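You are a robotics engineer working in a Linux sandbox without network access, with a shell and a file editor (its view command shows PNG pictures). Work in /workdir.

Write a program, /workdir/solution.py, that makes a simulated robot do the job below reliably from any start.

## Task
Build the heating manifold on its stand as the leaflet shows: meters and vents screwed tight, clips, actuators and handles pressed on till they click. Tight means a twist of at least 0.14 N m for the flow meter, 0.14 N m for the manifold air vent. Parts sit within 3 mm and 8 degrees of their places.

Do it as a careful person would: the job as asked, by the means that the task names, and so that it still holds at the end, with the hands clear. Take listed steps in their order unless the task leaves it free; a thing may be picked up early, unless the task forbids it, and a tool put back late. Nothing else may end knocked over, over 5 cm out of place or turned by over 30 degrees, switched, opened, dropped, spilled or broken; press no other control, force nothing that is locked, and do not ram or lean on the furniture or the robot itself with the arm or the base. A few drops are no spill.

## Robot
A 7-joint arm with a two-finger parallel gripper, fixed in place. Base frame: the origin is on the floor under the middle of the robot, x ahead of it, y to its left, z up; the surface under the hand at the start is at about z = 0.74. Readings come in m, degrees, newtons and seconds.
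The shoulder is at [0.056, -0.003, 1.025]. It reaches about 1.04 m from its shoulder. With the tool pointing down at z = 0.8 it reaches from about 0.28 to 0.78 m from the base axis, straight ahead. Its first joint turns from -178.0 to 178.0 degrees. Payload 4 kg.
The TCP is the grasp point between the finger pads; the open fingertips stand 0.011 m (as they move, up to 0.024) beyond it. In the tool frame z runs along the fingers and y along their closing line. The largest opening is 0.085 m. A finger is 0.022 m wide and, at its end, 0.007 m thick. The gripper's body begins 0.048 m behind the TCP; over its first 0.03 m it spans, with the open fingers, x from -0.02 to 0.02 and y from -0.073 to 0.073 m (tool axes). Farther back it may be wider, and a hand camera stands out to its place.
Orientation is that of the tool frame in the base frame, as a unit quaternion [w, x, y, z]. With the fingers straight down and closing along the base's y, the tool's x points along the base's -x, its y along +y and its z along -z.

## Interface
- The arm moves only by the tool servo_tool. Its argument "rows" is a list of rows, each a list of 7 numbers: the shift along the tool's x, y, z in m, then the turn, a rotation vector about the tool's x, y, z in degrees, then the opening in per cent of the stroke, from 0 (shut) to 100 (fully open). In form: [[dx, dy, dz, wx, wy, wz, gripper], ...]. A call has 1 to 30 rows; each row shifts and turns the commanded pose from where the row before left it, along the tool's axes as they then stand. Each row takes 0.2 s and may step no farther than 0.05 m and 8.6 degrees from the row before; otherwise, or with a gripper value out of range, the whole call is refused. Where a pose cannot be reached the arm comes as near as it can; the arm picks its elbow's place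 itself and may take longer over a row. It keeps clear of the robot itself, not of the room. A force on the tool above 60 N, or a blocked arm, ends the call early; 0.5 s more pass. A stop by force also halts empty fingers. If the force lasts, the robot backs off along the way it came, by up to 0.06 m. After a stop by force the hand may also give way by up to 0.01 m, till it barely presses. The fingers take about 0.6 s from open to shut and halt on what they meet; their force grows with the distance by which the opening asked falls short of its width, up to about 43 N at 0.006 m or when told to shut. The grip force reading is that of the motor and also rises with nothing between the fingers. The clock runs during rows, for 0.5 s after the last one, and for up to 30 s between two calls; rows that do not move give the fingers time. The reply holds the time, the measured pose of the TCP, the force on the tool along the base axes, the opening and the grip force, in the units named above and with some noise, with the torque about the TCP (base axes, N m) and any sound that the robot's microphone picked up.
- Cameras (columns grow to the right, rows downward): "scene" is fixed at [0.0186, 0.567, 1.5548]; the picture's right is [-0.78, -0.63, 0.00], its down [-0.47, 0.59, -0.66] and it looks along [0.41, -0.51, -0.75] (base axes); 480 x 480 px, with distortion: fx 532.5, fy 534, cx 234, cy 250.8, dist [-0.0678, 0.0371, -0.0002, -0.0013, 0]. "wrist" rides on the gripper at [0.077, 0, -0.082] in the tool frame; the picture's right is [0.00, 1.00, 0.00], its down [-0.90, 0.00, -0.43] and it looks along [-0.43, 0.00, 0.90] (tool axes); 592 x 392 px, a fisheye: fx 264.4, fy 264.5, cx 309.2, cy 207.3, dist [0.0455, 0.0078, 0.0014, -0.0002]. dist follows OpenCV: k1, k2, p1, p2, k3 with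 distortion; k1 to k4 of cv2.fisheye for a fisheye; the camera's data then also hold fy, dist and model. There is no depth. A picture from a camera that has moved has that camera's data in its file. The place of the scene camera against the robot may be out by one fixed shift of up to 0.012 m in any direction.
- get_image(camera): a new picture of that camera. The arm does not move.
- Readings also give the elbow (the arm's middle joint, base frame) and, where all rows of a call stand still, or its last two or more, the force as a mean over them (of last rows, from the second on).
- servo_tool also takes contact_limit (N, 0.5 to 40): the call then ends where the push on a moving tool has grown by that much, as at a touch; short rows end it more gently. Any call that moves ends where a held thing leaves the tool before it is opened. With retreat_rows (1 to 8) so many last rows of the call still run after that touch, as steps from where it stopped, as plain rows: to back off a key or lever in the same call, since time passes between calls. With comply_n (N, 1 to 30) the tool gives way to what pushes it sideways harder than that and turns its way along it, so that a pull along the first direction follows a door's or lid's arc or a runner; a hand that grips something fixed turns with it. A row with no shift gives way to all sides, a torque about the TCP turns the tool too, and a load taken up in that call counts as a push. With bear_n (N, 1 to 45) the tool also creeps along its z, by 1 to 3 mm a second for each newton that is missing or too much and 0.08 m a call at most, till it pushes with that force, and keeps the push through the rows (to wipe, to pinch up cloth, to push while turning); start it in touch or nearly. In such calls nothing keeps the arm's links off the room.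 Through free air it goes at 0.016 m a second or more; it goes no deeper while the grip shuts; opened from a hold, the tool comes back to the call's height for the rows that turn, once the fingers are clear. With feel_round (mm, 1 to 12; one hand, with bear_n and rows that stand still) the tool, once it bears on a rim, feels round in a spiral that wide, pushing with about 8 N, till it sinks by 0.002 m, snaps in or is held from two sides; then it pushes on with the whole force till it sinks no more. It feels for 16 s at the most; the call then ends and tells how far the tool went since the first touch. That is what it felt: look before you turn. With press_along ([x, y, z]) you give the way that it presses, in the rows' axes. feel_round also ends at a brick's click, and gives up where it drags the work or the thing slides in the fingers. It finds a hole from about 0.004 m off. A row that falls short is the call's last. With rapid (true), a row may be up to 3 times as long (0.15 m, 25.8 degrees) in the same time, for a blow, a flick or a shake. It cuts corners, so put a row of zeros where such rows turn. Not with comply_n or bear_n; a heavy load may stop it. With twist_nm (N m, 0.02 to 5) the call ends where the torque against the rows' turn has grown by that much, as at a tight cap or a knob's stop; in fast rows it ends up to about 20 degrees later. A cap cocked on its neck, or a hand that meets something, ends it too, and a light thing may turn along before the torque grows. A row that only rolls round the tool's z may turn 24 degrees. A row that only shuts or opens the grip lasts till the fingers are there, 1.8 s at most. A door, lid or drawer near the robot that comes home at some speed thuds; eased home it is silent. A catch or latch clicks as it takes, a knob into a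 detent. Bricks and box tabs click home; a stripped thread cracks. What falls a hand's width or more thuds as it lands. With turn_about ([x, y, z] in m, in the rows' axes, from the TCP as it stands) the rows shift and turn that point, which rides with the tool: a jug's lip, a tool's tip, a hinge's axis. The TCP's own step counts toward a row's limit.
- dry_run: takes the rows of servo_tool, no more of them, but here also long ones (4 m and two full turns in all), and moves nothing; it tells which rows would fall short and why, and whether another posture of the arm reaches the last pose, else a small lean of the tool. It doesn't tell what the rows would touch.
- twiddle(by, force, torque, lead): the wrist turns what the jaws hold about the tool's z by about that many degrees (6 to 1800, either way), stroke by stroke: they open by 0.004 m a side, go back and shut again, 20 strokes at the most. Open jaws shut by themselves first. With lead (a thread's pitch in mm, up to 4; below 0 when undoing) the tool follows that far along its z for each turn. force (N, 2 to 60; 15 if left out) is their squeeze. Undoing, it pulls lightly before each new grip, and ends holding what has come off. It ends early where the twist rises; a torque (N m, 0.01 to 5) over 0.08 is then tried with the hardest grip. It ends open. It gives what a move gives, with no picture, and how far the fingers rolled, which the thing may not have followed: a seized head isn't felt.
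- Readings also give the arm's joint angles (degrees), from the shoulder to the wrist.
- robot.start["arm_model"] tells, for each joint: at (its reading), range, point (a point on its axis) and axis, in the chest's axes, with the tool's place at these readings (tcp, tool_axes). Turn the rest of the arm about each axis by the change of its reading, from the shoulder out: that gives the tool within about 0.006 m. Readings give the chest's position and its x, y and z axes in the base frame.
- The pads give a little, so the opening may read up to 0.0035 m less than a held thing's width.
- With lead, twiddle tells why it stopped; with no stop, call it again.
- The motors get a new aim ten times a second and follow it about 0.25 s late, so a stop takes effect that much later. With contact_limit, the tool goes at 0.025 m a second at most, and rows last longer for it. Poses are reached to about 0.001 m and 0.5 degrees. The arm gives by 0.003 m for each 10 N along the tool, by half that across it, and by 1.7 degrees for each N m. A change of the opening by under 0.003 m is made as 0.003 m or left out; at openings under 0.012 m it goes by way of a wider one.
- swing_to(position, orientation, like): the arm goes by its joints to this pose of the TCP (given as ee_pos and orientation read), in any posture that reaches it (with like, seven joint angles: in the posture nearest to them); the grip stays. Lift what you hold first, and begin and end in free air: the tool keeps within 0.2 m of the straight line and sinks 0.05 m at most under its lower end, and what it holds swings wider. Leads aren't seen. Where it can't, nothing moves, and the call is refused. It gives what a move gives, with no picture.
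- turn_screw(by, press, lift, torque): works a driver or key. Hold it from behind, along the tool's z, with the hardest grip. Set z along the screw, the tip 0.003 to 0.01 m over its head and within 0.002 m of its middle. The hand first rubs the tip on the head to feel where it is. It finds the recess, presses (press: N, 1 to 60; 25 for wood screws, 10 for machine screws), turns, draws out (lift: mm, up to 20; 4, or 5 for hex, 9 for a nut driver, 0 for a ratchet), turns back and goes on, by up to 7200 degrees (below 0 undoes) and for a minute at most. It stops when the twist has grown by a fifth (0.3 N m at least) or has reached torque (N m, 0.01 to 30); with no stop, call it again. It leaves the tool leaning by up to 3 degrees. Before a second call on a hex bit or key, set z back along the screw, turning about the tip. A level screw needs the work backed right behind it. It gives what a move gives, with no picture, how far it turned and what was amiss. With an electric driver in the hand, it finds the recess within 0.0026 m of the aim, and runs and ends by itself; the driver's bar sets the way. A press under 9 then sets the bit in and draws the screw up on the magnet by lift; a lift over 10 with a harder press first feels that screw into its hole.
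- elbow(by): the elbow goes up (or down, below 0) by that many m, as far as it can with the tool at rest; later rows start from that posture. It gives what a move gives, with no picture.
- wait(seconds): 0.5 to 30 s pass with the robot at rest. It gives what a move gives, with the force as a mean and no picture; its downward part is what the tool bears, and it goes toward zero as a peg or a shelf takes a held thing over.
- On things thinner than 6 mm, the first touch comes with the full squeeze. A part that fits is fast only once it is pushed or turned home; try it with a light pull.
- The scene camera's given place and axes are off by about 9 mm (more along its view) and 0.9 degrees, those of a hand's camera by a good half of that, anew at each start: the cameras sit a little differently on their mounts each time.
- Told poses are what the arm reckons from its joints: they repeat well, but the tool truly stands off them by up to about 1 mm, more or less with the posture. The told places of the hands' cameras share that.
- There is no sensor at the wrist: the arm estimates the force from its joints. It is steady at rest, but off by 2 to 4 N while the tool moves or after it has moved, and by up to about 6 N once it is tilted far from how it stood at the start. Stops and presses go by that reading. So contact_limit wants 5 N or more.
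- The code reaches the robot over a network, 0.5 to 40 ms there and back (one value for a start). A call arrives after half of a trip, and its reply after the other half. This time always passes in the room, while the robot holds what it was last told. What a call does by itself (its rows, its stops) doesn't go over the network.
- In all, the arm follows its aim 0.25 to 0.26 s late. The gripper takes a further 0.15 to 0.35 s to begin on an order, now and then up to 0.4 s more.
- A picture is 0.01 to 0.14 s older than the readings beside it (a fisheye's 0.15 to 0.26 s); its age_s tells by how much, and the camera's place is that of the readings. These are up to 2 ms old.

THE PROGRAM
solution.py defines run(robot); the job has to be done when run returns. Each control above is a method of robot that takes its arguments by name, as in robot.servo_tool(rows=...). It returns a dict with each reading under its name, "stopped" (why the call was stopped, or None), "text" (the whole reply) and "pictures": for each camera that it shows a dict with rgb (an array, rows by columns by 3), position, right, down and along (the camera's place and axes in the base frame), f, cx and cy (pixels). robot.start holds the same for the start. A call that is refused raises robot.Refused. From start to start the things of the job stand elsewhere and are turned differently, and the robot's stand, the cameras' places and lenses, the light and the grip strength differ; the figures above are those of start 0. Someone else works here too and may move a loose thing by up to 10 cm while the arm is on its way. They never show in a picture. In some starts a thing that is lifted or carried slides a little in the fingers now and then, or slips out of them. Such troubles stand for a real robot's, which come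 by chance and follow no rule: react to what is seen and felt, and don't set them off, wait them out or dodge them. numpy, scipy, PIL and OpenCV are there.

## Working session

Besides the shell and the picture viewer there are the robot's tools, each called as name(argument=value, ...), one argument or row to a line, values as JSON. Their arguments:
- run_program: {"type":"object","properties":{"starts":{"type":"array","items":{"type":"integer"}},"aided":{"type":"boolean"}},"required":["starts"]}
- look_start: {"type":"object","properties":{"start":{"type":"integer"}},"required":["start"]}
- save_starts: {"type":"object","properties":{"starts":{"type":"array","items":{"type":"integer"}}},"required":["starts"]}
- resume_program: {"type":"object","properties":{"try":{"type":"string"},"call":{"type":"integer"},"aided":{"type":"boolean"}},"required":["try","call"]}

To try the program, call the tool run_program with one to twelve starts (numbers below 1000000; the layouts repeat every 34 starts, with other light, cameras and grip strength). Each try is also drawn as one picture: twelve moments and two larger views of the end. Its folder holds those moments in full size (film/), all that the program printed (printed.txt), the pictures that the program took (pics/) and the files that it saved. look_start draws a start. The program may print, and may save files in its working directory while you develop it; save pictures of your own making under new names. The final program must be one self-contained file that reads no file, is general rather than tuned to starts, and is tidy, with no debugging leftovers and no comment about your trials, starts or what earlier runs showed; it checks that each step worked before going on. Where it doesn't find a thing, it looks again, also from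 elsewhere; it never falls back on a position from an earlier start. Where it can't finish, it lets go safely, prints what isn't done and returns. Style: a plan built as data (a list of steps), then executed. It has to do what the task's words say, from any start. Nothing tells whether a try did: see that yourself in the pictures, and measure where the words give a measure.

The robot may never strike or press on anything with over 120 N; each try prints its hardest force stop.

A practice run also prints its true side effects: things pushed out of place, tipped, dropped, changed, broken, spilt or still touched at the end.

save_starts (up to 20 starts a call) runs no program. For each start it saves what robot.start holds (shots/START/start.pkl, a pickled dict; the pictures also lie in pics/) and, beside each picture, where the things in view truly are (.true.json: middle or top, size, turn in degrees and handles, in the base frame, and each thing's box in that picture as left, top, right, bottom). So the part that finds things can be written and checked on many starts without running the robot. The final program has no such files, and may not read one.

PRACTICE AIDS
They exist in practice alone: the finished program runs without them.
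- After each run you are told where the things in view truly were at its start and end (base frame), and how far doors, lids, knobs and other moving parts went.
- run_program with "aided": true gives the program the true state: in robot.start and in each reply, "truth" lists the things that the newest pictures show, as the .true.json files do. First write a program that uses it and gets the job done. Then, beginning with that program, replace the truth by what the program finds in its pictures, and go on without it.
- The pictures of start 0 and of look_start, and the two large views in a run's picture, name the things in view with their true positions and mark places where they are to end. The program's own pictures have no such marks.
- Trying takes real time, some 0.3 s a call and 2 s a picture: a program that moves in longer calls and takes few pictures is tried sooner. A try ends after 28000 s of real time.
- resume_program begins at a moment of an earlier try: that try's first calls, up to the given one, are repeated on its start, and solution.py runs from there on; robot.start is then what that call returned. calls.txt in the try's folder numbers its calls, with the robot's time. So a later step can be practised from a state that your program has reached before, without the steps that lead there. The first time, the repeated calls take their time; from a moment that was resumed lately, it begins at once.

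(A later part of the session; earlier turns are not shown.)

```bash
cd /workdir; cat src/c_vision.py src/d_arm.py
```

```text
# ---------------------------------------------------------------- pictures

def chroma(rgb):
    total = rgb.sum(-1) + 30.0
    return np.stack([(rgb[..., 0] - rgb[..., 2]) / total, (rgb[..., 0] - rgb[..., 1]) / total], -1)


CAMERA = pose((0.077, 0, -0.082), np.c_[Y, unit((-0.9024, 0, -0.4308)), unit((-0.4308, 0, 0.9024))])


class View:
    """A picture of the hand's camera, taken with the TCP at a given place and the fingers at a given width."""

    def __init__(self, picture, tcp, width, mount):
        self.rgb = picture["rgb"].astype(np.float32)
        self.focal = np.array([picture["f"], picture["fy"]])
        self.middle, self.lens = np.array([picture["cx"], picture["cy"]]), picture["dist"]
        axes = Rotation.from_matrix(np.array([picture["right"], picture["down"], picture["along"]]).T).as_matrix()
        self.tool, self.width = pose(tcp, axes @ CAMERA[:3, :3].T), width
        self.set_mount(mount)

    def set_mount(self, mount):
        """mount: the camera's true pose in the tool frame."""
        self.T = self.tool @ mount
        self.eye = self.T[:3, 3]

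    def spread(self, r2):
        k = self.lens
        return 1 + r2 * (k[0] + r2 * (k[1] + r2 * (k[2] + r2 * k[3])))

    def project(self, points):
        eye, axes, focal, middle = (a.astype(points.dtype) for a in (self.eye, self.T[:3, :3], self.focal, self.middle))
        c = (points - eye) @ axes
        r = np.hypot(c[..., 0], c[..., 1]) + 1e-12
        t = np.arctan2(r, c[..., 2])
        return c[..., :2] * (t * self.spread(t * t) / r)[..., None] * focal + middle

    def rays(self, pixels):
        xy = (pixels - self.middle) / self.focal
        t = r = np.linalg.norm(xy, axis=-1, keepdims=True) + 1e-12
        for _ in range(8):
            t = r / self.spread(t * t)
        return np.concatenate([xy / r * np.sin(t), np.cos(t)], -1) @ self.T[:3, :3].T

    def shows(self, pixels, margin=2):
        inside = ((pixels > margin) & (pixels < np.array(self.rgb.shape[1::-1]) - 1 - margin)).all(-1)
        return inside & (np.linalg.norm((pixels - self.middle) / self.focal, axis=-1) < 1.1)


def sample(image, pixels):
    flat = np.ascontiguousarray(pixels, np.float32).reshape(-1, 2)
    count = len(flat)
    flat = np.resize(flat, (count // 1024 + 1, 1024, 2))
    values = cv2.remap(image, flat, None, cv2.INTER_LINEAR, borderMode=cv2.BORDER_REPLICATE)
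    return values.reshape((-1,) + image.shape[2:])[:count].reshape(pixels.shape[:-1] + image.shape[2:])


def first_hits(view, rays, bodies):
    """Depth, material, surface normal and index of the first of the bodies (shape, pose) that each ray meets."""
    depth, material, which = np.full(len(rays), np.inf), np.zeros(len(rays), int), np.full(len(rays), -1)
    facet = np.zeros_like(rays)
    for i, (shape, T) in enumerate(bodies):
        to = apply(T, shape.centre) - view.eye
        k = np.nonzero(to @ to - np.maximum(rays @ to, 0) ** 2 < shape.radius ** 2)[0]
        if len(k):
            d, m, n = shape.cast(apply(inverse(T), view.eye), rays[k] @ T[:3, :3])
            nearer = d < depth[k]
            k = k[nearer]
            depth[k], material[k], facet[k], which[k] = d[nearer], m[nearer], n[nearer] @ T[:3, :3].T, i
    return depth, material, facet, which


# ---------------------------------------------------------------- fitting shapes to the edges in pictures

STEP = 0.5


def outline(shape, T, view, others=(), spacing=2.5):
    """Visible points on the shape's edges: places, pixels, normals, and how the look changes across them."""
    eye = apply(inverse(T), view.eye)
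    facing = np.einsum("esk,ek->es", shape.sides, eye - shape.edges.mean(1)) > 0
    rim = np.nonzero(facing[:, 0] != facing[:, 1])[0]
    chosen = np.r_[rim, np.nonzero(facing.all(1) & shape.sharp)[0]]
    ends = apply(T, shape.edges[chosen])
    length = np.linalg.norm(np.diff(view.project(ends), axis=1)[:, 0], axis=1).clip(1e-6, 600)
    total = np.cumsum(length)
    marks = np.arange(spacing / 2, total[-1], spacing)
    k = np.searchsorted(total, marks)
    along = ends[k, 1] - ends[k, 0]
    points = ends[k, 1] - along * ((total[k] - marks) / length[k])[:, None]
    pixels = view.project(points)
    normals = unit(view.project(points + unit(along) * 1e-4) - pixels)[:, ::-1] * [1, -1]
    keep = view.shows(pixels, 4)
    points, pixels, normals, edge = points[keep], pixels[keep], normals[keep], chosen[k][keep]
    rays = view.rays(np.vstack([pixels + 0.4 * normals, pixels - 0.4 * normals]))
    depth, material, facet, which = (np.stack(np.split(a, 2)) for a in first_hits(view, rays, [(shape, T), *others]))
    distance = np.linalg.norm(points - view.eye, axis=1)
    looks = MATERIAL_LOOKS[material]
    change = (looks[0] - looks[1])[:, :3]
    change[:, 2] *= np.abs(change[:, 2]) > np.hypot(*looks[..., 5])
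    coloured = np.hypot(change[:, 0], change[:, 1]) > 0.13
    keep = (depth > distance * 0.975).all(0) & ((depth < distance * 1.04) & (which == 0)).any(0)
    rise = (facet[0] * facet[1]).sum(1) < 0.9
    keep &= ~np.isnan(change[:, 0]) & (coloured | (change[:, 2] != 0) | rise)
    change[coloured, 2], change[~coloured, :2] = 0, 0
    return points[keep], pixels[keep], normals[keep], unit(np.nan_to_num(change[keep])), edge[keep]


def edge_profiles(view, pixels, normals, change, reach):
    """How well the expected edge shows at each half pixel along the normals; only the peaks are kept."""
    half = int(reach / STEP)
    steps = np.arange(-half - 6, half + 7) * STEP
    line = pixels[:, None] + steps[:, None] * normals[:, None]
    across = normals[:, None, ::-1] * [1, -1]
    rgb = sum(sample(view.rgb, line + k * across) for k in (-1, 0, 1)) / 3

    def at(k):
        return rgb[:, 6 + k:len(steps) - 6 + k]

    slope = (at(1) + at(2) - at(-1) - at(-2)) / 2
    grey = slope.mean(-1)
    strength = np.sqrt(grey ** 2 + 3 * ((slope - grey[..., None]) ** 2).mean(-1))
    ahead, behind = (at(2) + at(3) + at(4)) / 3, (at(-2) + at(-3) + at(-4)) / 3
    tint = np.einsum("nkc,nc->nk", chroma(ahead) - chroma(behind), change[:, :2])
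    light = np.log((ahead.sum(-1) + 30) / (behind.sum(-1) + 30)) * change[:, 2:]
    uncoloured = ~change[:, :2].any(1, keepdims=True)
    strength = strength * np.maximum(ramp(tint, 0.02, 0.14) + ramp(light, 0.02, 0.2), 0.5 * uncoloured)
    left, mid, right = strength[:, :-2], strength[:, 1:-1], strength[:, 2:]
    peak = (mid > left) & (mid >= right)
    offset = steps[7:-7] + STEP * np.where(peak, (right - left) / (2 * (2 * mid - left - right) + 1e-6), 0)
    score = peak * mid ** 2 / (mid ** 2 + 12.0 ** 2) * np.sqrt(mid / (mid.max(1, keepdims=True) + 1e-6))
    best = np.argsort(-score, axis=1)[:, :4]
    return np.take_along_axis(offset, best, 1), np.take_along_axis(score, best, 1)


def observe(shape, T, view, others, reach):
    """Edge points, the pixels that each moves across its edge per metre, and where edges show near it."""
    points, pixels, normals, change, edge = outline(shape, T, view, others)
    gain = np.stack([((view.project(points + e * 1e-4) - pixels) * normals).sum(1) / 1e-4 for e in np.eye(3)], 1)
    return (points, gain, *edge_profiles(view, pixels, normals, change, reach), edge)


def agree(J, offsets, scores, stiffness, start, blur):
    """The parameters that bring most points onto edges, by annealed least squares; stiffness pulls them to start."""
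    x = np.zeros(J.shape[1])
    for sigma in np.geomspace(blur, 0.6, 7):
        for _ in range(2):
            miss = offsets - (J @ x)[:, None]
            w = scores * np.exp(-0.5 * (miss / sigma) ** 2)
            w /= (w.sum(1, keepdims=True) + 0.2) * max(sigma, 1.0) ** 2
            H = J.T @ (J * w.sum(1)[:, None]) + np.diag(stiffness)
            x = x + np.linalg.solve(H, J.T @ (w * miss).sum(1) + stiffness * (start - x))
    support = (scores * np.exp(-0.5 * ((offsets - (J @ x)[:, None]) / 0.9) ** 2)).max(1)
    return x, support


def fit(shape, T, views, sigma, others=lambda view: (), reaches=(6, 3), axes=np.eye(3)):
    """Refine a pose on the edges in the views. sigma: how unsure it is along (mm) and about (degrees) the axes.

    Returns the pose and the share of the outline that lies on edges."""
    stiffness = 1 / np.r_[np.array(sigma[:3]) * MM, np.radians(sigma[3:])].clip(1e-7) ** 2
    gone, support = np.zeros(6), np.zeros(1)
    for reach in reaches:
        centre = apply(T, shape.centre)
        points, gain, offsets, scores, _ = (np.concatenate(a) for a in zip(
            *[observe(shape, T, view, others(view), reach) for view in views]))
        if len(points) < 20:
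            return T, 0.0
        J = np.c_[gain @ axes, np.cross(points - centre, gain) @ axes]
        x, support = agree(J, offsets, scores, stiffness, -gone, reach / 2)
        T, gone = nudged(T, np.r_[axes @ x[:3], axes @ x[3:]], centre), gone + x
    return T, float(support.mean())


def calibrate(things, views, mount):
    """Fit the camera's pose on the hand, together with the poses of things on the bench, to the edges in the views."""
    sigma = np.r_[[8 * MM] * 3, [0.015] * 3, np.tile([0.02, 0.02, 1e-4, 1e-3, 1e-3, 0.1], len(things))]
    gone = np.zeros(len(sigma))
    for reach in (10, 8, 5, 3, 3):
        found = []
        for (k, thing), view in itertools.product(enumerate(things), views):
            others = [(shape, view.tool) for shape in hand_in_view(round(view.width / MM))]
            points, gain, offsets, scores, _ = observe(*thing.body, view, others, reach)
            J = np.zeros((len(points), len(sigma)))
            J[:, :6] = -np.c_[gain @ view.T[:3, :3], np.cross(points - view.eye, gain) @ view.T[:3, :3]]
            J[:, 6 + 6 * k:12 + 6 * k] = np.c_[gain, np.cross(points - thing.T[:3, 3], gain)]
            found.append((J, offsets, scores))
        x, support = agree(*(np.concatenate(a) for a in zip(*found)), 20 / sigma ** 2, -gone, reach / 2)
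        mount, gone = mount @ nudged(np.eye(4), x[:6], np.zeros(3)), gone + x
        for k, thing in enumerate(things):
            thing.T = nudged(thing.T, x[6 + 6 * k:12 + 6 * k], thing.T[:3, 3])
        for view in views:
            view.set_mount(mount)
    return mount, float(support.mean())


# ---------------------------------------------------------------- the arm's postures

SHOULDER, UPPER_ARM, FOREARM, WRIST_TO_TCP = np.array([0.06, 0, 1.0248]), 0.4208, 0.3144, 0.3095
JOINT_LOW, JOINT_HIGH = np.array([[-175, -126, -175, 6, -175, -117, -175], [175, 126, 175, 145, 175, 117, 175]])
FLANGE = np.diag([-1.0, -1, 1])
MAST = np.array([-0.11, 0.14])
DOWN = turn(X, 180)


def spun(axis, radians):
    K, a = np.cross(np.eye(3), axis), np.asarray(radians)[..., None, None]
    return np.eye(3) + np.sin(a) * K + (1 - np.cos(a)) * (K @ K)


def tool_and_forearm(joints):
    """Tool poses, and points along the forearm, for an array of joint angles."""
    q = np.radians(joints).T
    upper = spun(Z, q[0]) @ spun(Y, q[1])
    fore = upper @ spun(Z, -q[2]) @ spun(Y, q[3])
    hand = fore @ spun(Z, -q[4]) @ spun(Y, q[5]) @ spun(Z, -q[6]) @ FLANGE
    forearm = (SHOULDER + UPPER_ARM * upper[:, :, 2])[:, None] + np.linspace(0, FOREARM, 8)[:, None] * fore[:, None, :, 2]
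    T = np.tile(np.eye(4), (len(joints), 1, 1))
    T[:, :3, :3], T[:, :3, 3] = hand, forearm[:, -1] + WRIST_TO_TCP * hand[:, :, 2]
    return T, forearm


def clear_of_mast(forearm):
    return np.linalg.norm(forearm[..., :2] - MAST, axis=-1).min(-1) > 0.172


def postures(tools):
    """Joint angles that reach each tool pose, one set per place of the elbow, and how awkward each is (inf: no)."""
    swivel, shoulder, wrist = np.array(list(itertools.product(range(-45, 46, 15), (1, -1), (1, -1)))).T
    to = (tools[:, :3, 3] - WRIST_TO_TCP * tools[:, :3, 2] - SHOULDER)[:, None]
    d, u = np.linalg.norm(to, axis=-1), unit(to)
    up = unit(Z - u * u[..., 2:])
    lift = np.arccos(((UPPER_ARM ** 2 + d * d - FOREARM ** 2) / (2 * UPPER_ARM * d)).clip(-1, 1))[..., None]
    s = np.radians(swivel)[:, None]
    e = u * np.cos(lift) + np.sin(lift) * (up * np.cos(s) + np.cross(u, up) * np.sin(s))
    q1, q2 = np.arctan2(shoulder * e[..., 1], shoulder * e[..., 0]), shoulder * np.arccos(e[..., 2].clip(-1, 1))
    upper = spun(Z, q1) @ spun(Y, q2)
    f = np.einsum("nkji,nkj->nki", upper, to - e * UPPER_ARM)
    q3 = -np.arctan2(f[..., 1], f[..., 0])
    q4 = np.arccos(((d * d - UPPER_ARM ** 2 - FOREARM ** 2) / (2 * UPPER_ARM * FOREARM)).clip(-1, 1)) + 0 * q3
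    M = (upper @ spun(Z, -q3) @ spun(Y, q4)).swapaxes(-1, -2) @ (tools[:, None, :3, :3] @ FLANGE)
    q5, q6 = -np.arctan2(wrist * M[..., 1, 2], wrist * M[..., 0, 2]), wrist * np.arccos(M[..., 2, 2].clip(-1, 1))
    q = np.degrees(np.stack([q1, q2, q3, q4, q5, q6, -np.arctan2(wrist * M[..., 2, 1], -wrist * M[..., 2, 0])], -1))
    room = np.minimum(q - JOINT_LOW, JOINT_HIGH - q).min(-1)
    cost = np.abs(swivel) / 45 + np.abs(q[..., 2]) / 120 + (np.abs(q[..., 4]) / 130) ** 2 + 2 * ramp(-room, -22, -4) ** 2
    forearm = SHOULDER + np.linspace(e * UPPER_ARM, to, 5, axis=-2)
    return q, np.where((room > 4) & (e[..., 0] > -0.15) & clear_of_mast(forearm), cost, np.inf)


def plumb_postures(tools, rise):
    """The best posture at each tool pose that also serves for a straight move up by rise, and its awkwardness."""
    (q, low), (above, high) = postures(tools), postures(shift(z=rise) @ tools)
    cost = np.where(np.abs(above - q).max(-1) < 60, np.maximum(low, high), np.inf)
    best = np.arange(len(tools)), cost.argmin(1)
    return q[best], cost[best]


def nearest_posture(tool, joints):
    q, cost = (a[0] for a in postures(tool[None]))
    cost = cost + np.abs(q - joints).sum(1) / 40
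    return q[cost.argmin()] if np.isfinite(cost.min()) else None


# ---------------------------------------------------------------- the hand and what is in its way

STROKE = 0.085


def fingertip(width):
    """How far the fingertips stand beyond the TCP."""
    return float(np.interp(width, [0, 0.021, 0.042, 0.06, 0.085], [0.024, 0.0235, 0.0215, 0.018, 0.011]))


@functools.lru_cache(None)
def finger_shapes(width_mm):
    """The fingers and the links behind them."""
    h, tip, wide = width_mm / 2, fingertip(width_mm * MM) / MM, 61 + 12 * width_mm / 85
    finger = [(h, tip), (h + 7, tip), (h + 13.5, tip - 12), (h + 13.5, tip - 42), (h, tip - 42)]
    link = [(h + 2, tip - 39), (h + 16, tip - 39), (h + 32, tip - 48), (wide, -62), (wide, -85), (4, -85), (4, -55)]
    link = cv2.convexHull(np.float32(link))[:, 0]
    return [Shape([Solid("vague", np.array(side) * (k, 1), -half, half, "x") for k in (1, -1)])
            for side, half in ((finger, 11), (link, 19.5))]


@functools.lru_cache(None)
def hand_in_view(width_mm):
    """All that the hand may hide from its camera."""
    h, tip = width_mm / 2, fingertip(width_mm * MM) / MM
    pads = [box("vague", 13, (k * (h - 1), k * (h + 13)), (tip - 45, tip + 1)) for k in (1, -1)]
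    return [*finger_shapes(width_mm), Shape(pads + [box("vague", 21, 44, (-90, -44))])]


HAND_BODY = Shape([box("vague", 21, 42, (-100, -48)), rod("vague", 80, -140, -85, sides=12),
                   rod("vague", 96, -350, -140, sides=12), box("vague", (-55, -30), 19, (-122, -82)),
                   box("vague", (30, 100), 16, (-116, -80)), box("vague", (35, 82), 48, (-167, -138))])


@functools.lru_cache(None)
def hand_points(narrow_mm, wide_mm):
    """Points on the fingers and on the rest of the hand, as it opens from one width to the other."""
    (fingers, links), (open_fingers, open_links) = finger_shapes(narrow_mm), finger_shapes(wide_mm)
    return (np.vstack([fingers.skin(4), open_fingers.skin(4)]),
            np.vstack([links.skin(12), open_links.skin(6), HAND_BODY.skin(14)]))


class Terrain:
    """The height of the highest thing over each spot of the bench."""
    CELL, CORNER, SIZE = 0.002, np.array([-0.2, -1.1]), (750, 1100)

    def __init__(self, bodies):
        self.heights, self.swollen = np.full(self.SIZE, BENCH, np.float32), {}
        for shape, T in bodies:
            for solid in shape.solids:
                cells = self.cells(apply(T, solid.corners))
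                (i0, j0), (i1, j1) = np.min(cells, 1), np.max(cells, 1) + 1
                xy = np.stack(np.mgrid[i0:i1, j0:j1], -1) * self.CELL + self.CORNER
                n = solid.normals @ T[:3, :3].T
                z = (solid.offsets + n @ T[:3, 3] + 0.5 * MM - xy @ n[:, :2].T) / np.where(abs(n[:, 2]) < 1e-6, 1e-6, n[:, 2])
                upper = n[:, 2] > -1e-6
                top = z[..., upper].min(-1)
                patch = self.heights[i0:i1, j0:j1]
                np.maximum(patch, np.where(top >= z[..., ~upper].max(-1), top, 0), out=patch)

    def cells(self, points):
        return tuple(((points[..., k] - self.CORNER[k]) / self.CELL + 0.5).astype(int).clip(0, self.SIZE[k] - 1) for k in (0, 1))

    def under(self, points, margin_mm=0):
        """The greatest height within a margin of each point."""
        if margin_mm not in self.swollen:
            n = int(margin_mm * MM / self.CELL) * 2 + 1
            self.swollen[margin_mm] = cv2.dilate(self.heights, cv2.getStructuringElement(cv2.MORPH_ELLIPSE, (n, n)))
        return self.swollen[margin_mm][self.cells(points)]

    def gap(self, tools, points, margin_mm):
        """For each tool pose, how far points that ride with it stay above all things within a margin."""
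        placed = points.astype(np.float32) @ np.float32(tools[:, :3, :3]).swapaxes(1, 2) + np.float32(tools[:, None, :3, 3])
        return (placed[..., 2] - self.under(placed, margin_mm)).min(1)

    def arm_clear(self, joints):
        forearm = tool_and_forearm(joints)[1]
        return ((forearm[..., 2] - self.under(forearm, 60)).min(1) > 0.06) & clear_of_mast(forearm)

    def strain(self, tools, narrow, wide, rise=0.06):
        """How tight and awkward it is to lower the hand to each pose (inf: it can't be done), and its joint angles."""
        fingers, body = hand_points(round(narrow / MM), round(wide / MM))
        cost, joints = np.full(len(tools), np.inf), np.zeros((len(tools), 7))
        k = np.arange(len(tools))
        for points, margin, least in ((fingers[::25], 2, 1.2), (body[::25], 2, 3), (fingers, 2, 1.2), (body, 2, 3)):
            k = k[self.gap(tools[k], points, margin) > least * MM]
        if len(k):
            joints[k], cost[k] = plumb_postures(tools[k], rise)
            k = k[np.isfinite(cost[k])]
        if len(k):
            cost[k] += np.where(self.arm_clear(joints[k]), 0, np.inf)
            for points, margin, least, weight in ((body[::3], 4, 4, 2), (body[::3], 8, 7, 1.5), (body[::3], 14, 14, 0.5),
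                                                  (fingers, 4, 1, 1.5), (fingers, 8, 1, 0.5)):
                cost[k] += weight * (self.gap(tools[k], points, margin) < least * MM)
        return cost, joints


# ---------------------------------------------------------------- moving

NO_LOAD = np.zeros((0, 3))


class Setback(Exception):
    """Something did not go as planned; the step is tried anew from what the cameras then show."""


class Arm:
    def __init__(self, robot):
        self.robot, self.heard, self.load = robot, "", NO_LOAD
        self.read(robot.start)
        self.aim, self.opening = self.tool, self.width

    def read(self, reply):
        w, x, y, z = reply["orientation"]
        self.tool = pose(reply["ee_pos"], Rotation.from_quat([x, y, z, w]).as_matrix())
        self.joints, self.force = np.array(reply["joint angles"]), np.array(reply["contact_force"])
        self.width, self.squeeze = reply["gripper_width"], reply["gripper_force"]
        self.heard += "".join(line for line in reply["text"].split("\n") if line.startswith("heard"))
        return reply

    def rows(self, steps, **options):
        grip = float(np.clip(self.opening / STROKE * 100, 0, 100))
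        return self.read(self.robot.servo_tool(rows=[[*map(float, step), grip] for step in steps], **options))

    def hold(self, count=2, **options):
        return self.rows([np.zeros(6)] * count, **options)

    def jaws(self, opening):
        self.opening = opening
        self.hold(2)

    def move(self, goal, step=0.03, **options):
        """Straight to a pose. Returns why it was stopped, or None."""
        way = goal[:3, 3] - self.aim[:3, 3]
        spin = Rotation.from_matrix(self.aim[:3, :3].T @ goal[:3, :3]).as_rotvec()
        n = int(np.clip(max(np.linalg.norm(way) / step, np.degrees(np.linalg.norm(spin)) / 6) + 1, 1, 29))
        axes = self.aim[:3, :3] @ Rotation.from_rotvec(np.outer(np.arange(n), spin / n)).as_matrix()
        steps = [np.r_[way / n @ R, np.degrees(spin / n)] for R in axes]
        stopped = self.rows(steps + [np.zeros(6)], **options)["stopped"]
        astray = np.linalg.norm(self.tool[:3, 3] - goal[:3, 3]) > 3 * MM
        self.aim = self.tool if stopped or astray else goal
        return stopped

    def rise(self, height, step=0.015):
        goal = shift(z=height) @ self.tool
        self.move(shift(z=height) @ self.aim, step)
        if goal[2, 3] - self.tool[2, 3] > 4 * MM:
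            self.move(goal, step)

    def settle(self, goal):
        """To a nearby pose in free air, as exactly as the joints' steps allow."""
        self.move(goal, 0.01)
        for _ in range(5):
            miss = goal[:3, 3] - self.tool[:3, 3]
            if np.linalg.norm(miss[:2]) < 0.35 * MM and abs(miss[2]) < MM:
                return
            if np.linalg.norm(miss) > 4 * MM:
                raise Setback("the hand does not get to its place")
            self.move(pose(0.7 * miss) @ self.aim)

    def lower(self, depth, force=7):
        """Straight down till it touches, by depth at the most. Returns whether it touched."""
        return bool(self.move(shift(z=-depth) @ self.aim, 0.003, contact_limit=force))

    def swing(self, goal, joints, splits=2):
        """By the joints to a pose; a long way, or one that is refused, is taken in halves."""
        if np.abs(joints - self.joints).max() < 170:
            x, y, z, w = Rotation.from_matrix(goal[:3, :3]).as_quat()
            with contextlib.suppress(self.robot.Refused):
                reply = self.read(self.robot.swing_to(position=goal[:3, 3].tolist(), orientation=[w, x, y, z], like=joints.tolist()))
                self.aim = self.tool if reply["stopped"] else goal
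                if reply["stopped"]:
                    raise Setback(reply["stopped"])
                return
        if not splits:
            raise Setback("the arm can't swing there")
        middle = (self.joints + joints) / 2
        self.swing(tool_and_forearm(middle[None])[0][0], middle, splits - 1)
        self.swing(goal, joints, splits - 1)

    def swing_clear(self, terrain, start, end, snug):
        """Whether the joints may go straight from start to end; snug allows less room near both ends."""
        joints = np.linspace(start, end, int(np.abs(end - start).max() / (1 if snug else 2.5)) + 3)
        tools = tool_and_forearm(joints)[0]
        p = tools[:, :3, 3]
        chord = unit(p[-1] - p[0])
        if p[:, 2].min() < min(p[0, 2], p[-1, 2]) - 0.04 or np.linalg.norm(np.cross(p - p[0], chord), axis=1).max() > 0.17:
            return False
        fingers, body = hand_points(round(self.width / MM), round(self.width / MM))
        points = np.vstack([fingers[::12], body[::5], self.load])
        near = snug & (np.minimum(np.linalg.norm(p - p[0], axis=1), np.linalg.norm(p - p[-1], axis=1)) < 0.07)
        return (terrain.arm_clear(joints).all() and (terrain.gap(tools[~near], points, 24) > 0.018).all()
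                and (terrain.gap(tools[near], points, 8) > 0.01).all())

    def travel(self, terrain, goal, joints):
        """Up as far as needed, across by the joints (by way of a high posture if need be), and straight down."""
        def ladder(tool, q):
            for height in np.arange(8) * 0.04:
                near = nearest_posture(shift(z=height) @ tool, q)
                if height and (near is None or np.abs(near - q).max() > 50):
                    return
                q = near if height else q
                yield height, q

        def route(ends, snug):
            pairs = sorted(itertools.product(ladder(self.tool, self.joints), ends), key=lambda p: p[0][0] + p[1][0])
            return next((p for p in pairs if self.swing_clear(terrain, p[0][1], p[1][1], snug)), None)

        def ways():
            ends = list(ladder(goal, joints))
            here, there = (heading(T[:3, 3] - WRIST_TO_TCP * T[:3, 2] - SHOULDER) for T in (self.tool, goal))
            stops = [np.array([here + s * (there - here), *posture, self.joints[6] + s * (joints[6] - self.joints[6])])
                     for s in (0.5, 1, 0) for posture in ((12, 0, 85, 0, 83), (30, 0, 50, 0, 100))]
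            for snug in (False, True):
                yield goal, route(ends, snug)
                for q in stops:
                    if any(self.swing_clear(terrain, q, end, snug) for _, end in ends):
                        yield tool_and_forearm(q[None])[0][0], route([(0, q)], snug)
            yield tool_and_forearm(stops[4][None])[0][0], route([(0, stops[4])], True)

        joints = nearest_posture(goal, joints)
        for _ in range(0 if joints is None else 6):
            target, way = next(((target, way) for target, way in ways() if way), (None, None))
            if way is None:
                break
            (up, _), (down, q) = way
            if up:
                self.rise(up, 0.025)
                continue
            self.swing(shift(z=down) @ target, q)
            if down and self.move(goal):
                break
            if target is goal:
                return
        raise Setback("no free way for the arm")
```

```bash
cd /workdir; cat src/e_plan.py src/f_find.py
```

```text
# ---------------------------------------------------------------- choosing grasps and places

MOST_LEAN = 58
PLAY = 6 * MM


@dataclass
class Grasp:
    """The tool's pose in the part's frame, the part's width there, and how the hand gets to it where the part lies."""
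    G: np.ndarray
    width: float
    cost: float
    opening: float = 0.0
    joints: np.ndarray = None


@dataclass
class Move:
    """A grasp, and the pose to which the part is taken with it."""
    grasp: Grasp
    T: np.ndarray
    joints: np.ndarray
    cost: float


@functools.lru_cache(None)
def grasp_table(kind):
    """All grasps that the part's own shape allows: tool poses, widths, costs and a number shared by those much alike."""
    rows = []
    for rank, (axis, point, width) in enumerate(kind.grips):
        side = X if axis is Z else np.cross(axis, -Z)
        fingers, links = finger_shapes(round(width + 3))
        skin, tip = kind.shape.skin(4), fingertip(width * MM) / MM
        for pitch, roll in itertools.product(range(0, 360, 5), (0, 180)):
            attitude = at(*point) @ pose(axes=np.c_[side, axis, np.cross(side, axis)]) @ turn(Y, pitch) @ turn(Z, roll)
            for depth, offset in itertools.product((3, 5, 8, 12), (0, -3, 3, -6, 6)):
                G = attitude @ at(offset, 0, depth - tip)
                inside = apply(inverse(G), skin)
                if inside[:, 2].min() > -0.04 and fingers.outside(inside).min() > 0 and links.outside(inside).min() > 0:
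                    cost = 0.15 * rank + 3 / min(depth, 11 - abs(offset)) + 0.03 * abs(offset) - 0.01 * depth
                    rows.append((G, width * MM, cost, hash((pitch, roll, width, pitch == 0 and point[2] - depth)) % 10 ** 12))
    G, width, cost, attitude = (np.array(column) for column in zip(*rows))
    n = max(kind.spins // 2, 1)
    return ((spins_of(kind, np.eye(4))[:n, None] @ G).reshape(-1, 4, 4), np.tile(width, n), np.tile(cost, n),
            (attitude * n + np.arange(n)[:, None]).ravel().astype(int))


def lean_of(axes):
    """The angle between the tool's z and straight down, for an array of poses."""
    return np.degrees(np.arccos(-axes[..., 2, 2].clip(-1, 1)))


def grasps(thing, terrain, rest=np.eye(4), lean=MOST_LEAN, most=16):
    """The best ways to pick a thing up that let the hand lean by lean at most once the thing is turned to a rest."""
    G, width, cost, attitude = grasp_table(thing.kind)
    k = np.nonzero(-G[:, :3, 2] @ rest[2, :3] > np.cos(np.radians(lean + 1)))[0]
    tools, after = thing.T @ G[k], rest @ G[k]
    cost = cost[k] + (lean_of(tools) / 80) ** 2 + (lean_of(after) / 80) ** 2 + 2 * np.abs(tools[:, 2, 1]) + 2 * np.abs(after[:, 2, 1])
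    order = np.argsort(cost)
    order = order[(lean_of(tools[order]) < MOST_LEAN) & (np.abs(tools[order, 2, 1]) < 0.55)]
    found = {}
    for batch in np.array_split(order, len(order) // 800 + 1):
        for w, play in itertools.product(set(width[k[batch]]), (PLAY, PLAY * 0.6)):
            some = np.array([i for i in batch[width[k[batch]] == w] if attitude[k[i]] not in found], int)
            strain, joints = terrain.strain(tools[some], w, w + 2 * play)
            for j in np.argsort(strain + cost[some])[:np.isfinite(strain).sum()]:
                i = some[j]
                found.setdefault(attitude[k[i]], Grasp(G[k[i]], w, cost[i] + strain[j] + (play < PLAY), w + 2 * play, joints[j]))
        if len(found) >= 2 * most:
            break
    return sorted(found.values(), key=lambda grasp: grasp.cost)[:most]


def moves(picks, goals, costs, terrain):
    """The ways to take the part to one of the goal poses with one of the grasps, the best first."""
    found = []
    for grasp in picks:
        tools = goals @ grasp.G
        k = np.nonzero((lean_of(tools) < MOST_LEAN) & (np.abs(tools[:, 2, 1]) < 0.55))[0]
        strain, joints = terrain.strain(tools[k], grasp.width, grasp.width + PLAY * 1.4)
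        total = grasp.cost + strain + costs[k] + np.abs(joints - grasp.joints).sum(1) / 600
        found += [Move(grasp, goals[k[i]], joints[i], total[i]) for i in np.nonzero(np.isfinite(total))[0]]
    return sorted(found, key=lambda move: move.cost)


def spins_of(kind, T):
    return np.array([T @ turn(Z, 360 * k / kind.spins) for k in range(kind.spins)])


def levelled(kind, T):
    """The same pose of a round part, but named so that its x is level; a ring's z points up."""
    if kind is RING and T[2, 2] < -0.5:
        T = T @ pose(kind.shape.centre) @ UPSIDE_DOWN @ pose(-kind.shape.centre)
    return T @ turn(Z, -heading((T[2, 1], T[2, 0]))) if kind.spins > 2 and abs(T[2, 2]) < 0.8 else T


def free_spots(stand, terrain):
    """Bare places on the bench, beside the stand and in easy reach, and how unhandy each is."""
    grid = np.array(list(itertools.product(np.arange(-0.48, 0.49, 0.04), np.arange(-0.16, 0.17, 0.04), [0])))
    spots = apply(stand, grid[np.abs(grid[:, 0]) > 0.22])
    reach = np.linalg.norm((spots - SHOULDER)[:, :2], axis=1)
    cost = (np.abs(reach - 0.52) / 0.14) ** 2 + (terrain.under(spots, 60) > BENCH + MM)
    good = (terrain.under(spots, 44) < BENCH + MM) & (reach < 0.7)
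    return spots[good], cost[good]


def move_to_seat(thing, seat, terrain):
    picks = grasps(thing, terrain, lean=0, most=40) if thing.kind.stands else grasps(thing, terrain)
    goals = spins_of(thing.kind, seat)
    return next(iter(moves(picks, goals, np.zeros(len(goals)), terrain)), None)


def move_to_bench(thing, picks, rest, stand, terrain, will_do=lambda thing: True):
    """The best move with one of the grasps to a free spot, in a rest, from which the thing will do."""
    spots, costs = free_spots(stand, terrain)
    costs = costs + 2 * np.linalg.norm(spots - thing.centre, axis=1)
    yaws, tried = range(0, 360, 30), []
    for batch in np.array_split(np.argsort(costs), len(spots) // 12 + 1) if picks else ():
        goals = np.array([thing.kind.resting(rest, spot, yaw) for spot in spots[batch] for yaw in yaws]).reshape(-1, 4, 4)
        for move in moves(picks, goals, np.repeat(costs[batch], len(yaws)), terrain):
            if terrain.gap(move.T[None], thing.kind.shape.skin(10), 14)[0] < -2 * MM:
                continue
            if not any(np.abs(move.T[:3, :3] - T[:3, :3]).max() < 0.1 and np.abs(move.T - T)[:3, 3].max() < 0.07 for T in tried):
                if will_do(Thing(thing.kind, move.T)):
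                    return move
                tried.append(move.T)
                if len(tried) > 30:
                    return None
    return None


def move_aside(thing, stand, later, picks=None, terrain=None):
    """A move to a spot that is free in a later terrain, with given grasps or with those that the present one allows."""
    moves_by_rest = (move_to_bench(thing, picks or grasps(thing, terrain, rest), rest, stand, later) for rest in thing.kind.rests)
    return next(filter(None, moves_by_rest), None)


def move_toward_seat(thing, seat, stand, terrain):
    """A move that leaves the thing where one move fewer takes it to its seat: stood upright, or laid more handily."""
    def move(what, rest, will_do):
        return move_to_bench(what, grasps(what, terrain, rest), rest, stand, terrain, will_do)

    first, second = thing.kind.rests[:2]
    if thing.kind.stands and not move(thing, first, bool):
        return move(thing, second, lambda there: move(there, first, bool))
    return move(thing, first, lambda there: move_to_seat(there, seat, terrain))


# ---------------------------------------------------------------- finding things by their colours

SURE = 0.42


def tones(rgb, bare):
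    """Chroma and log lightness of each pixel against the bench around it; a mask tells where the bench may be bare."""
    small = cv2.resize(rgb, None, fx=0.25, fy=0.25, interpolation=cv2.INTER_AREA)
    light = np.log(small.mean(-1) + 6)
    bare = bare[2::4, 2::4]
    plain = bare if bare.sum() > 200 else small.mean(-1) > 25
    grey = np.median(small[plain], 0)
    for limit in (0.06, 0.03):
        tint = np.linalg.norm(chroma(small * grey.mean() / grey), axis=-1)
        plain = plain & (tint <= max(limit, np.percentile(tint[plain], 20)))
        grey = np.median(small[plain], 0)
    v, u = (np.indices(light.shape) - np.reshape(light.shape, (2, 1, 1)) / 2) / len(light)
    terms, level = np.stack([u * 0 + 1, u, v, u * u, u * v, v * v], -1), np.log(grey.mean() + 6)
    for spread in (0.25, 0.2, 0.15):
        A = (terms * (plain * np.exp(-0.5 * ((light - level) / spread) ** 2))[..., None]).reshape(-1, 6).T
        level = terms @ np.linalg.solve(A @ terms.reshape(-1, 6) + np.diag([1e-6] + [5] * 5), A @ light.ravel())
    for spread in (0.12, 0.1):
        weight = bare * (tint < 0.03) * np.exp(-0.5 * ((light - level) / spread) ** 2)
        total, mass = (cv2.GaussianBlur(a, (0, 0), 7) for a in (weight * (light - level), weight))
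        level = level + total / (mass + 0.1)
    level = cv2.resize(np.float32(level), rgb.shape[1::-1])
    rgb = cv2.GaussianBlur(rgb, (0, 0), 0.6)
    balanced, glare = rgb * (grey.mean() / grey), 0.25 * ramp(rgb.mean(-1), 205, 250)
    balanced += ramp(rgb, 232, 250) * (balanced.max(-1, keepdims=True) - balanced)
    return chroma(balanced * (110 / np.exp(level))[..., None]), np.log(balanced.mean(-1) + 6) - level + glare


def likenesses(colour, light):
    """The log likelihood of each pixel for each material; a vague one is as good as the best."""
    found = []
    for a, b, lightness, *spread in MATERIAL_LOOKS[:VAGUE].tolist():
        along = np.float32(unit((a, b)) if abs(a) > 0.1 else unit((1, 0.5)))
        off = colour - np.float32([a, b])
        d2 = (off @ along / spread[0]) ** 2 + (off @ np.float32([-along[1], along[0]]) / spread[1]) ** 2
        d2 += ((light - lightness) / spread[2]) ** 2
        found.append(np.log((1 + d2 / 5) ** -4 / np.float32(np.prod(spread)) + 8))
    found[0] = np.logaddexp(found[0], found[MATERIAL_INDEX["shade"]] - 1)
    return np.array(found + [np.max(found, 0)], np.float32)


def grain(colour, light):
    """How plainly an edge runs through each pixel, as a complex number whose angle is twice that of the edge."""
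    layers = np.float32(np.dstack([light, colour * 3]))
    slope = (cv2.Sobel(layers, -1, 0, 1) - 1j * cv2.Sobel(layers, -1, 1, 0)) / 8
    doubled = (slope ** 2).sum(-1) / ((np.abs(slope) ** 2).sum(-1) + 0.06 ** 2)
    doubled = np.dstack([doubled.real, doubled.imag])
    return (cv2.GaussianBlur(doubled, (0, 0), 0.6) + cv2.GaussianBlur(doubled, (0, 0), 2.5)).view(np.complex64)[..., 0]


class Study:
    """A view, with the likeness of each pixel to each material and with what the known things account for."""

    def __init__(self, view, bodies, stand=None):
        rows, columns = view.rgb.shape[:2]
        pixels = np.stack(np.meshgrid(np.arange(columns), np.arange(rows)), -1)
        self.view, self.rays = view, view.rays(pixels[::2, ::2].reshape(-1, 2) + 0.5)
        self.usable, self.layers, self.expected = view.shows(pixels), {}, None
        self.bench = (BENCH - view.eye[2]) / self.rays[:, 2].clip(None, -0.2)
        self.on_bench = self.rays[:, 2] < -0.2
        if stand is not None:
            self.on_bench &= BENCH_TOP.outside(apply(inverse(stand), view.eye + self.rays * self.bench[:, None])) < 0
        looks = tones(view.rgb, self.usable & self.picture(self.render(bodies)[1] == 0))
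        self.likeness, self.grain = likenesses(*looks), grain(*looks)

    def picture(self, values):
        return values.reshape(len(self.usable) // 2, -1).repeat(2, 0).repeat(2, 1)

    def render(self, bodies):
        """The depth and the material that the bodies, the hand and the bench give to each ray."""
        depth, material = self.bench.copy(), np.where(self.on_bench, 0, VAGUE)
        for shape, T in hiding(bodies)(self.view):
            if (shape, T.tobytes()) not in self.layers:
                d, m, _, which = first_hits(self.view, self.rays, [(shape, T)])
                self.layers[shape, T.tobytes()] = np.nonzero(which == 0)[0], d[which == 0], m[which == 0]
            k, d, m = self.layers[shape, T.tobytes()]
            nearer = d < depth[k]
            depth[k[nearer]], material[k[nearer]] = d[nearer], m[nearer]
        return depth, material

    def expecting(self, bodies):
        """This study, with the bodies as the known things."""
        depth, material = self.render(bodies)
        if not np.array_equal(depth, self.expected):
            self.expected, self.known = depth, np.zeros(self.usable.shape, np.float32)
            self.range = np.float32(self.picture(depth + 6 * MM) ** 2 * self.usable)
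            for m in np.unique(material):
                there = cv2.dilate(self.picture(np.uint8(material == m)), np.ones((3, 3)))
                np.maximum(self.known, self.likeness[m] * there, out=self.known)
        return self

    def locate(self, points):
        """The pixel of each point: exactly, as row and column, and whether nothing known hides the point."""
        pixels, to = self.view.project(points), points - np.float32(self.view.eye)
        x, y = ((pixels[..., k] + 0.5).astype(int).clip(0, self.known.shape[1 - k] - 1) for k in (0, 1))
        return pixels, y, x, np.einsum("...k,...k", to, to) < self.range[y, x]

    def gain(self, points, material):
        """How much better than the known things a material at each point accounts for its pixel, and if it shows."""
        _, y, x, shown = self.locate(points)
        return (self.likeness[material, y, x] - self.known[y, x]).clip(-3, 3) * shown, shown

    def edges_along(self, points, directions):
        pixels, y, x, shown = self.locate(points)
        way = (self.view.project(points + directions * MM) - pixels) @ [1, 1j]
        return (self.grain[y, x] * way.conj() ** 2).real / (np.abs(way) ** 2 + 0.02) * shown

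    def clarity(self, points):
        """How well points are seen from here: 1 at an easy distance and angle, falling to 0."""
        to = self.view.eye - points
        distance = np.linalg.norm(to, axis=-1)
        return np.minimum(0.35 / distance, 1) ** 2 * ramp(to[..., 2] / distance, 0.25, 0.6) * self.gain(points, 0)[1]


def evidence(shape, poses, studies):
    """For each pose, the gain summed over all that shows of the shape, and the share of the shape that shows."""
    points, normals, material = shape.facets
    R = np.float32(poses[:, :3, :3])
    placed = points @ R.swapaxes(1, 2) + np.float32(poses[:, None, :3, 3])
    total, seen = np.zeros(len(poses)), np.zeros(len(poses))
    for study in studies:
        toward = np.float32(unit(study.view.eye - placed.mean(1)))
        facing = np.maximum(np.einsum("nk,nkj->nj", toward, R) @ normals.T, 0)
        gain, shown = study.gain(placed, material)
        total, seen = total + (gain * facing).sum(1), seen + (shown * facing).sum(1)
    return total, seen


def edge_evidence(shape, poses, studies):
    """For each pose, how well the pictures' edges run along those of the shape."""
    points, directions, sides, sharp = shape.ridges
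    R, origins, total = np.float32(poses[:, :3, :3]), np.float32(poses[:, :3, 3]), 0
    for study in studies:
        toward = np.einsum("nk,nkj->nj", np.float32(study.view.eye) - origins, R) - np.float32(shape.centre)
        one, other = toward @ sides[:, 0].T > 0, toward @ sides[:, 1].T > 0
        drawn = (one != other) + np.float32(0.4) * (one & other & sharp)
        n, k = np.nonzero(drawn)
        turned = [np.einsum("nij,nj->ni", R[n], a[k]) for a in (points, directions)]
        total = total + np.bincount(n, study.edges_along(turned[0] + origins[n], turned[1]) * drawn[n, k], len(R)) / drawn.sum(1).mean()
    return total


def clearest(studies, shape, centre, most):
    probes = centre + np.array([(0, 0, 1), (1, 0, 0.5), (-1, 0, 0.5), (0, 1, 0.5), (0, -1, 0.5)]) * min(shape.radius, 0.1) * [0.6, 0.6, 0.3]
    clarity = np.array([study.clarity(probes).mean() for study in studies])
    return [studies[i] for i in np.argsort(-clarity)[:most] if clarity[i] > 0.2 * clarity.max()]


def likely_places(kind, studies, grid):
    """Points of a grid on the bench at which the kind's colours show and are not accounted for, the likeliest first."""
    shape = kind.shape
    points = np.float32(grid + Z * apply(kind.resting(kind.rests[0], (0, 0, 0)), shape.facets[0])[:, 2].mean())
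    materials, total, mass = [MATERIAL_INDEX[name] for name in kind.colours], 0, 0.3
    for study in studies:
        clarity, (_, y, x, _) = study.clarity(points)[..., None], study.locate(points)
        looks = np.moveaxis(study.likeness[:, y, x], 0, -1)
        plain = ramp(looks[..., materials] - looks[..., VAGUE:], -1.5, -0.5) * ramp(looks[..., materials] - study.known[y, x, None], 0.3, 2)
        total, mass = total + clarity * plain * (0.1 + np.abs(study.grain[y, x, None])), mass + clarity
    cell = np.linalg.norm(grid[0, 1] - grid[0, 0])
    heat = np.atleast_3d(cv2.GaussianBlur(np.float32(total / mass), (0, 0), shape.radius / 2.5 / cell)).prod(-1) ** (1 / len(materials))
    while heat.max() > 0.004:
        place = grid[np.unravel_index(heat.argmax(), heat.shape)]
        yield place
        heat[np.linalg.norm(grid - place, axis=-1) < min(shape.radius * 1.2, 0.07)] = 0


def dropped(shape, poses, ground):
    """The poses, let down or lifted till the shape rests on the ground."""
    points = shape.skin(max(6, round(shape.radius / 8 / MM))) @ poses[:, :3, :3].swapaxes(1, 2) + poses[:, None, :3, 3]
    poses = poses.copy()
    poses[:, 2, 3] -= (points[..., 2] - ground.under(points)).min(1)
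    return poses


def search(kind, place, studies, ground):
    """The pose near a place that best fits the colours and edges in the pictures."""
    rng, shape = np.random.default_rng(0), kind.shape
    extent = np.maximum(np.ptp(shape.corners, axis=0) / 2, max(0.015, shape.radius / 4))

    def shaken(poses, count, way, yaw, tilt):
        poses = poses.repeat(count, 0)
        keep = (np.arange(len(poses)) % count > 0)[:, None]
        R = Rotation.from_rotvec(keep * rng.normal(0, (tilt, tilt, yaw), (len(poses), 3)), degrees=True).as_matrix()
        centres = np.einsum("nij,nj->ni", poses[:, :3, :3], shape.centre + keep * rng.normal(0, way * extent, (len(poses), 3)))
        centres += poses[:, :3, 3]
        poses[:, :3, :3] = R @ poses[:, :3, :3]
        poses[:, :3, 3] = centres - poses[:, :3, :3] @ shape.centre
        return dropped(shape, poses, ground)

    starts = np.array([kind.resting(rest, place, yaw) for rest in kind.rests for yaw in range(0, 360, 15)])
    count = 2000 // len(starts)
    poses = shaken(starts, count, 0.45, 5, 0)
    for keep, scale in ((24, 1), (16, 0.7), (10, 0.5), (6, 0.3), (3, 0.15), (1, 0)):
        score = (evidence(shape, poses, studies)[0] + 3 * edge_evidence(shape, poses, studies)).reshape(-1, count)
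        best = np.argsort(-score.max(1))[:keep]
        poses, count = poses[best * count + score[best].argmax(1)], 400 // keep
        if scale:
            poses = shaken(poses, count, 0.22 * scale, 8 * scale, 4 * scale * bool(kind.grips))
    return poses[0]


def hiding(bodies):
    """What may hide a thing in a view: the given bodies and the hand."""
    return lambda view: [*bodies, *((shape, view.tool) for shape in hand_in_view(round(view.width / MM)))]


def respun(kind, T, like):
    """The same pose of a round part, but named so that it is not spun against another."""
    return T @ turn(Z, heading(T[:3, :3].T @ like[:3, 0])) if kind.spins > 2 else T


def judged(kind, T, studies):
    """A thing in that pose, with how well colours and edges bear it out (about 1 if they do) and how much of it shows."""
    (colours,), (seen,) = evidence(kind.shape, T[None], studies)
    colours, edges = colours / (seen + 0.25), np.max(edge_evidence(kind.shape, T[None], studies), initial=0) / (seen + 0.25)
    if "black" in kind.colours:             # black in the light looks like a shadow, but for its sharp edges
        colours, edges = colours + 1.5, min(edges, 0.85) ** 3
    return Thing(kind, T, float(max(colours, 0) * edges / kind.plain), float(seen))


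def at_rest(kind, T):
    """The exact pose of a thing that lies nearly in one of its rests on the bare bench, else None."""
    T = levelled(kind, T)
    if abs(apply(T, kind.shape.corners)[:, 2].min() - BENCH) < 2.5 * MM:
        for rest in kind.rests:
            if angle(T[2, :3], rest[2, :3]) < (3 if kind is METER else 5):
                return kind.resting(rest, np.r_[apply(T, kind.shape.centre)[:2], BENCH], heading(T[:3, :3] @ rest[0, :3]))
    return None


def refined(kind, T, studies, bodies):
    """The thing near a pose, fitted to the edges in the clearest of the studies."""
    near = clearest(studies, kind.shape, apply(T, kind.shape.centre), 5)
    views, level = [study.view for study in near], T
    if kind.grips and len(near) > 1:
        T = respun(kind, fit(kind.shape, T, views, (3, 3, 1.5, 2, 2, 5), hiding(bodies), (6, 3))[0], T)
        level = at_rest(kind, T) if kind in SMALL_PARTS else None
    if near and level is not None:
        T = respun(kind, fit(kind.shape, level, views, (3, 3, 0, 0, 0, 5), hiding(bodies), (6, 3) if level is T else (3,))[0], level)
    return judged(kind, T, near)


def find(kind, count, studies, grid, ground, bodies):
    """What may be things of a kind that the known bodies do not account for, the surest first."""
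    found, studies = [], [study.expecting(bodies) for study in studies]
    for tried, place in enumerate(itertools.islice(likely_places(kind, studies, grid), count + 10)):
        good = [thing for thing in found if thing.sure > SURE]
        if len(good) >= count and tried > count + 1:
            break
        near = clearest(studies, kind.shape, place, 3)
        if near and not any(kind.shape.outside(apply(inverse(thing.T), place + Z * 0.01)) < 0.012 for thing in good):
            new = refined(kind, search(kind, place, near, ground), studies, bodies)
            if not any(new.sure <= thing.sure and overlap(new, thing) for thing in found):
                found = [thing for thing in found if not overlap(new, thing)] + [new]
    return sorted(found, key=lambda thing: -thing.sure)


def overlap(one, other):
    inside = other.kind.shape.outside(apply(inverse(other.T) @ one.T, one.kind.shape.facets[0])) < 2 * MM
    return inside.mean() > 0.2 or np.linalg.norm(one.centre - other.centre) < 0.012
```

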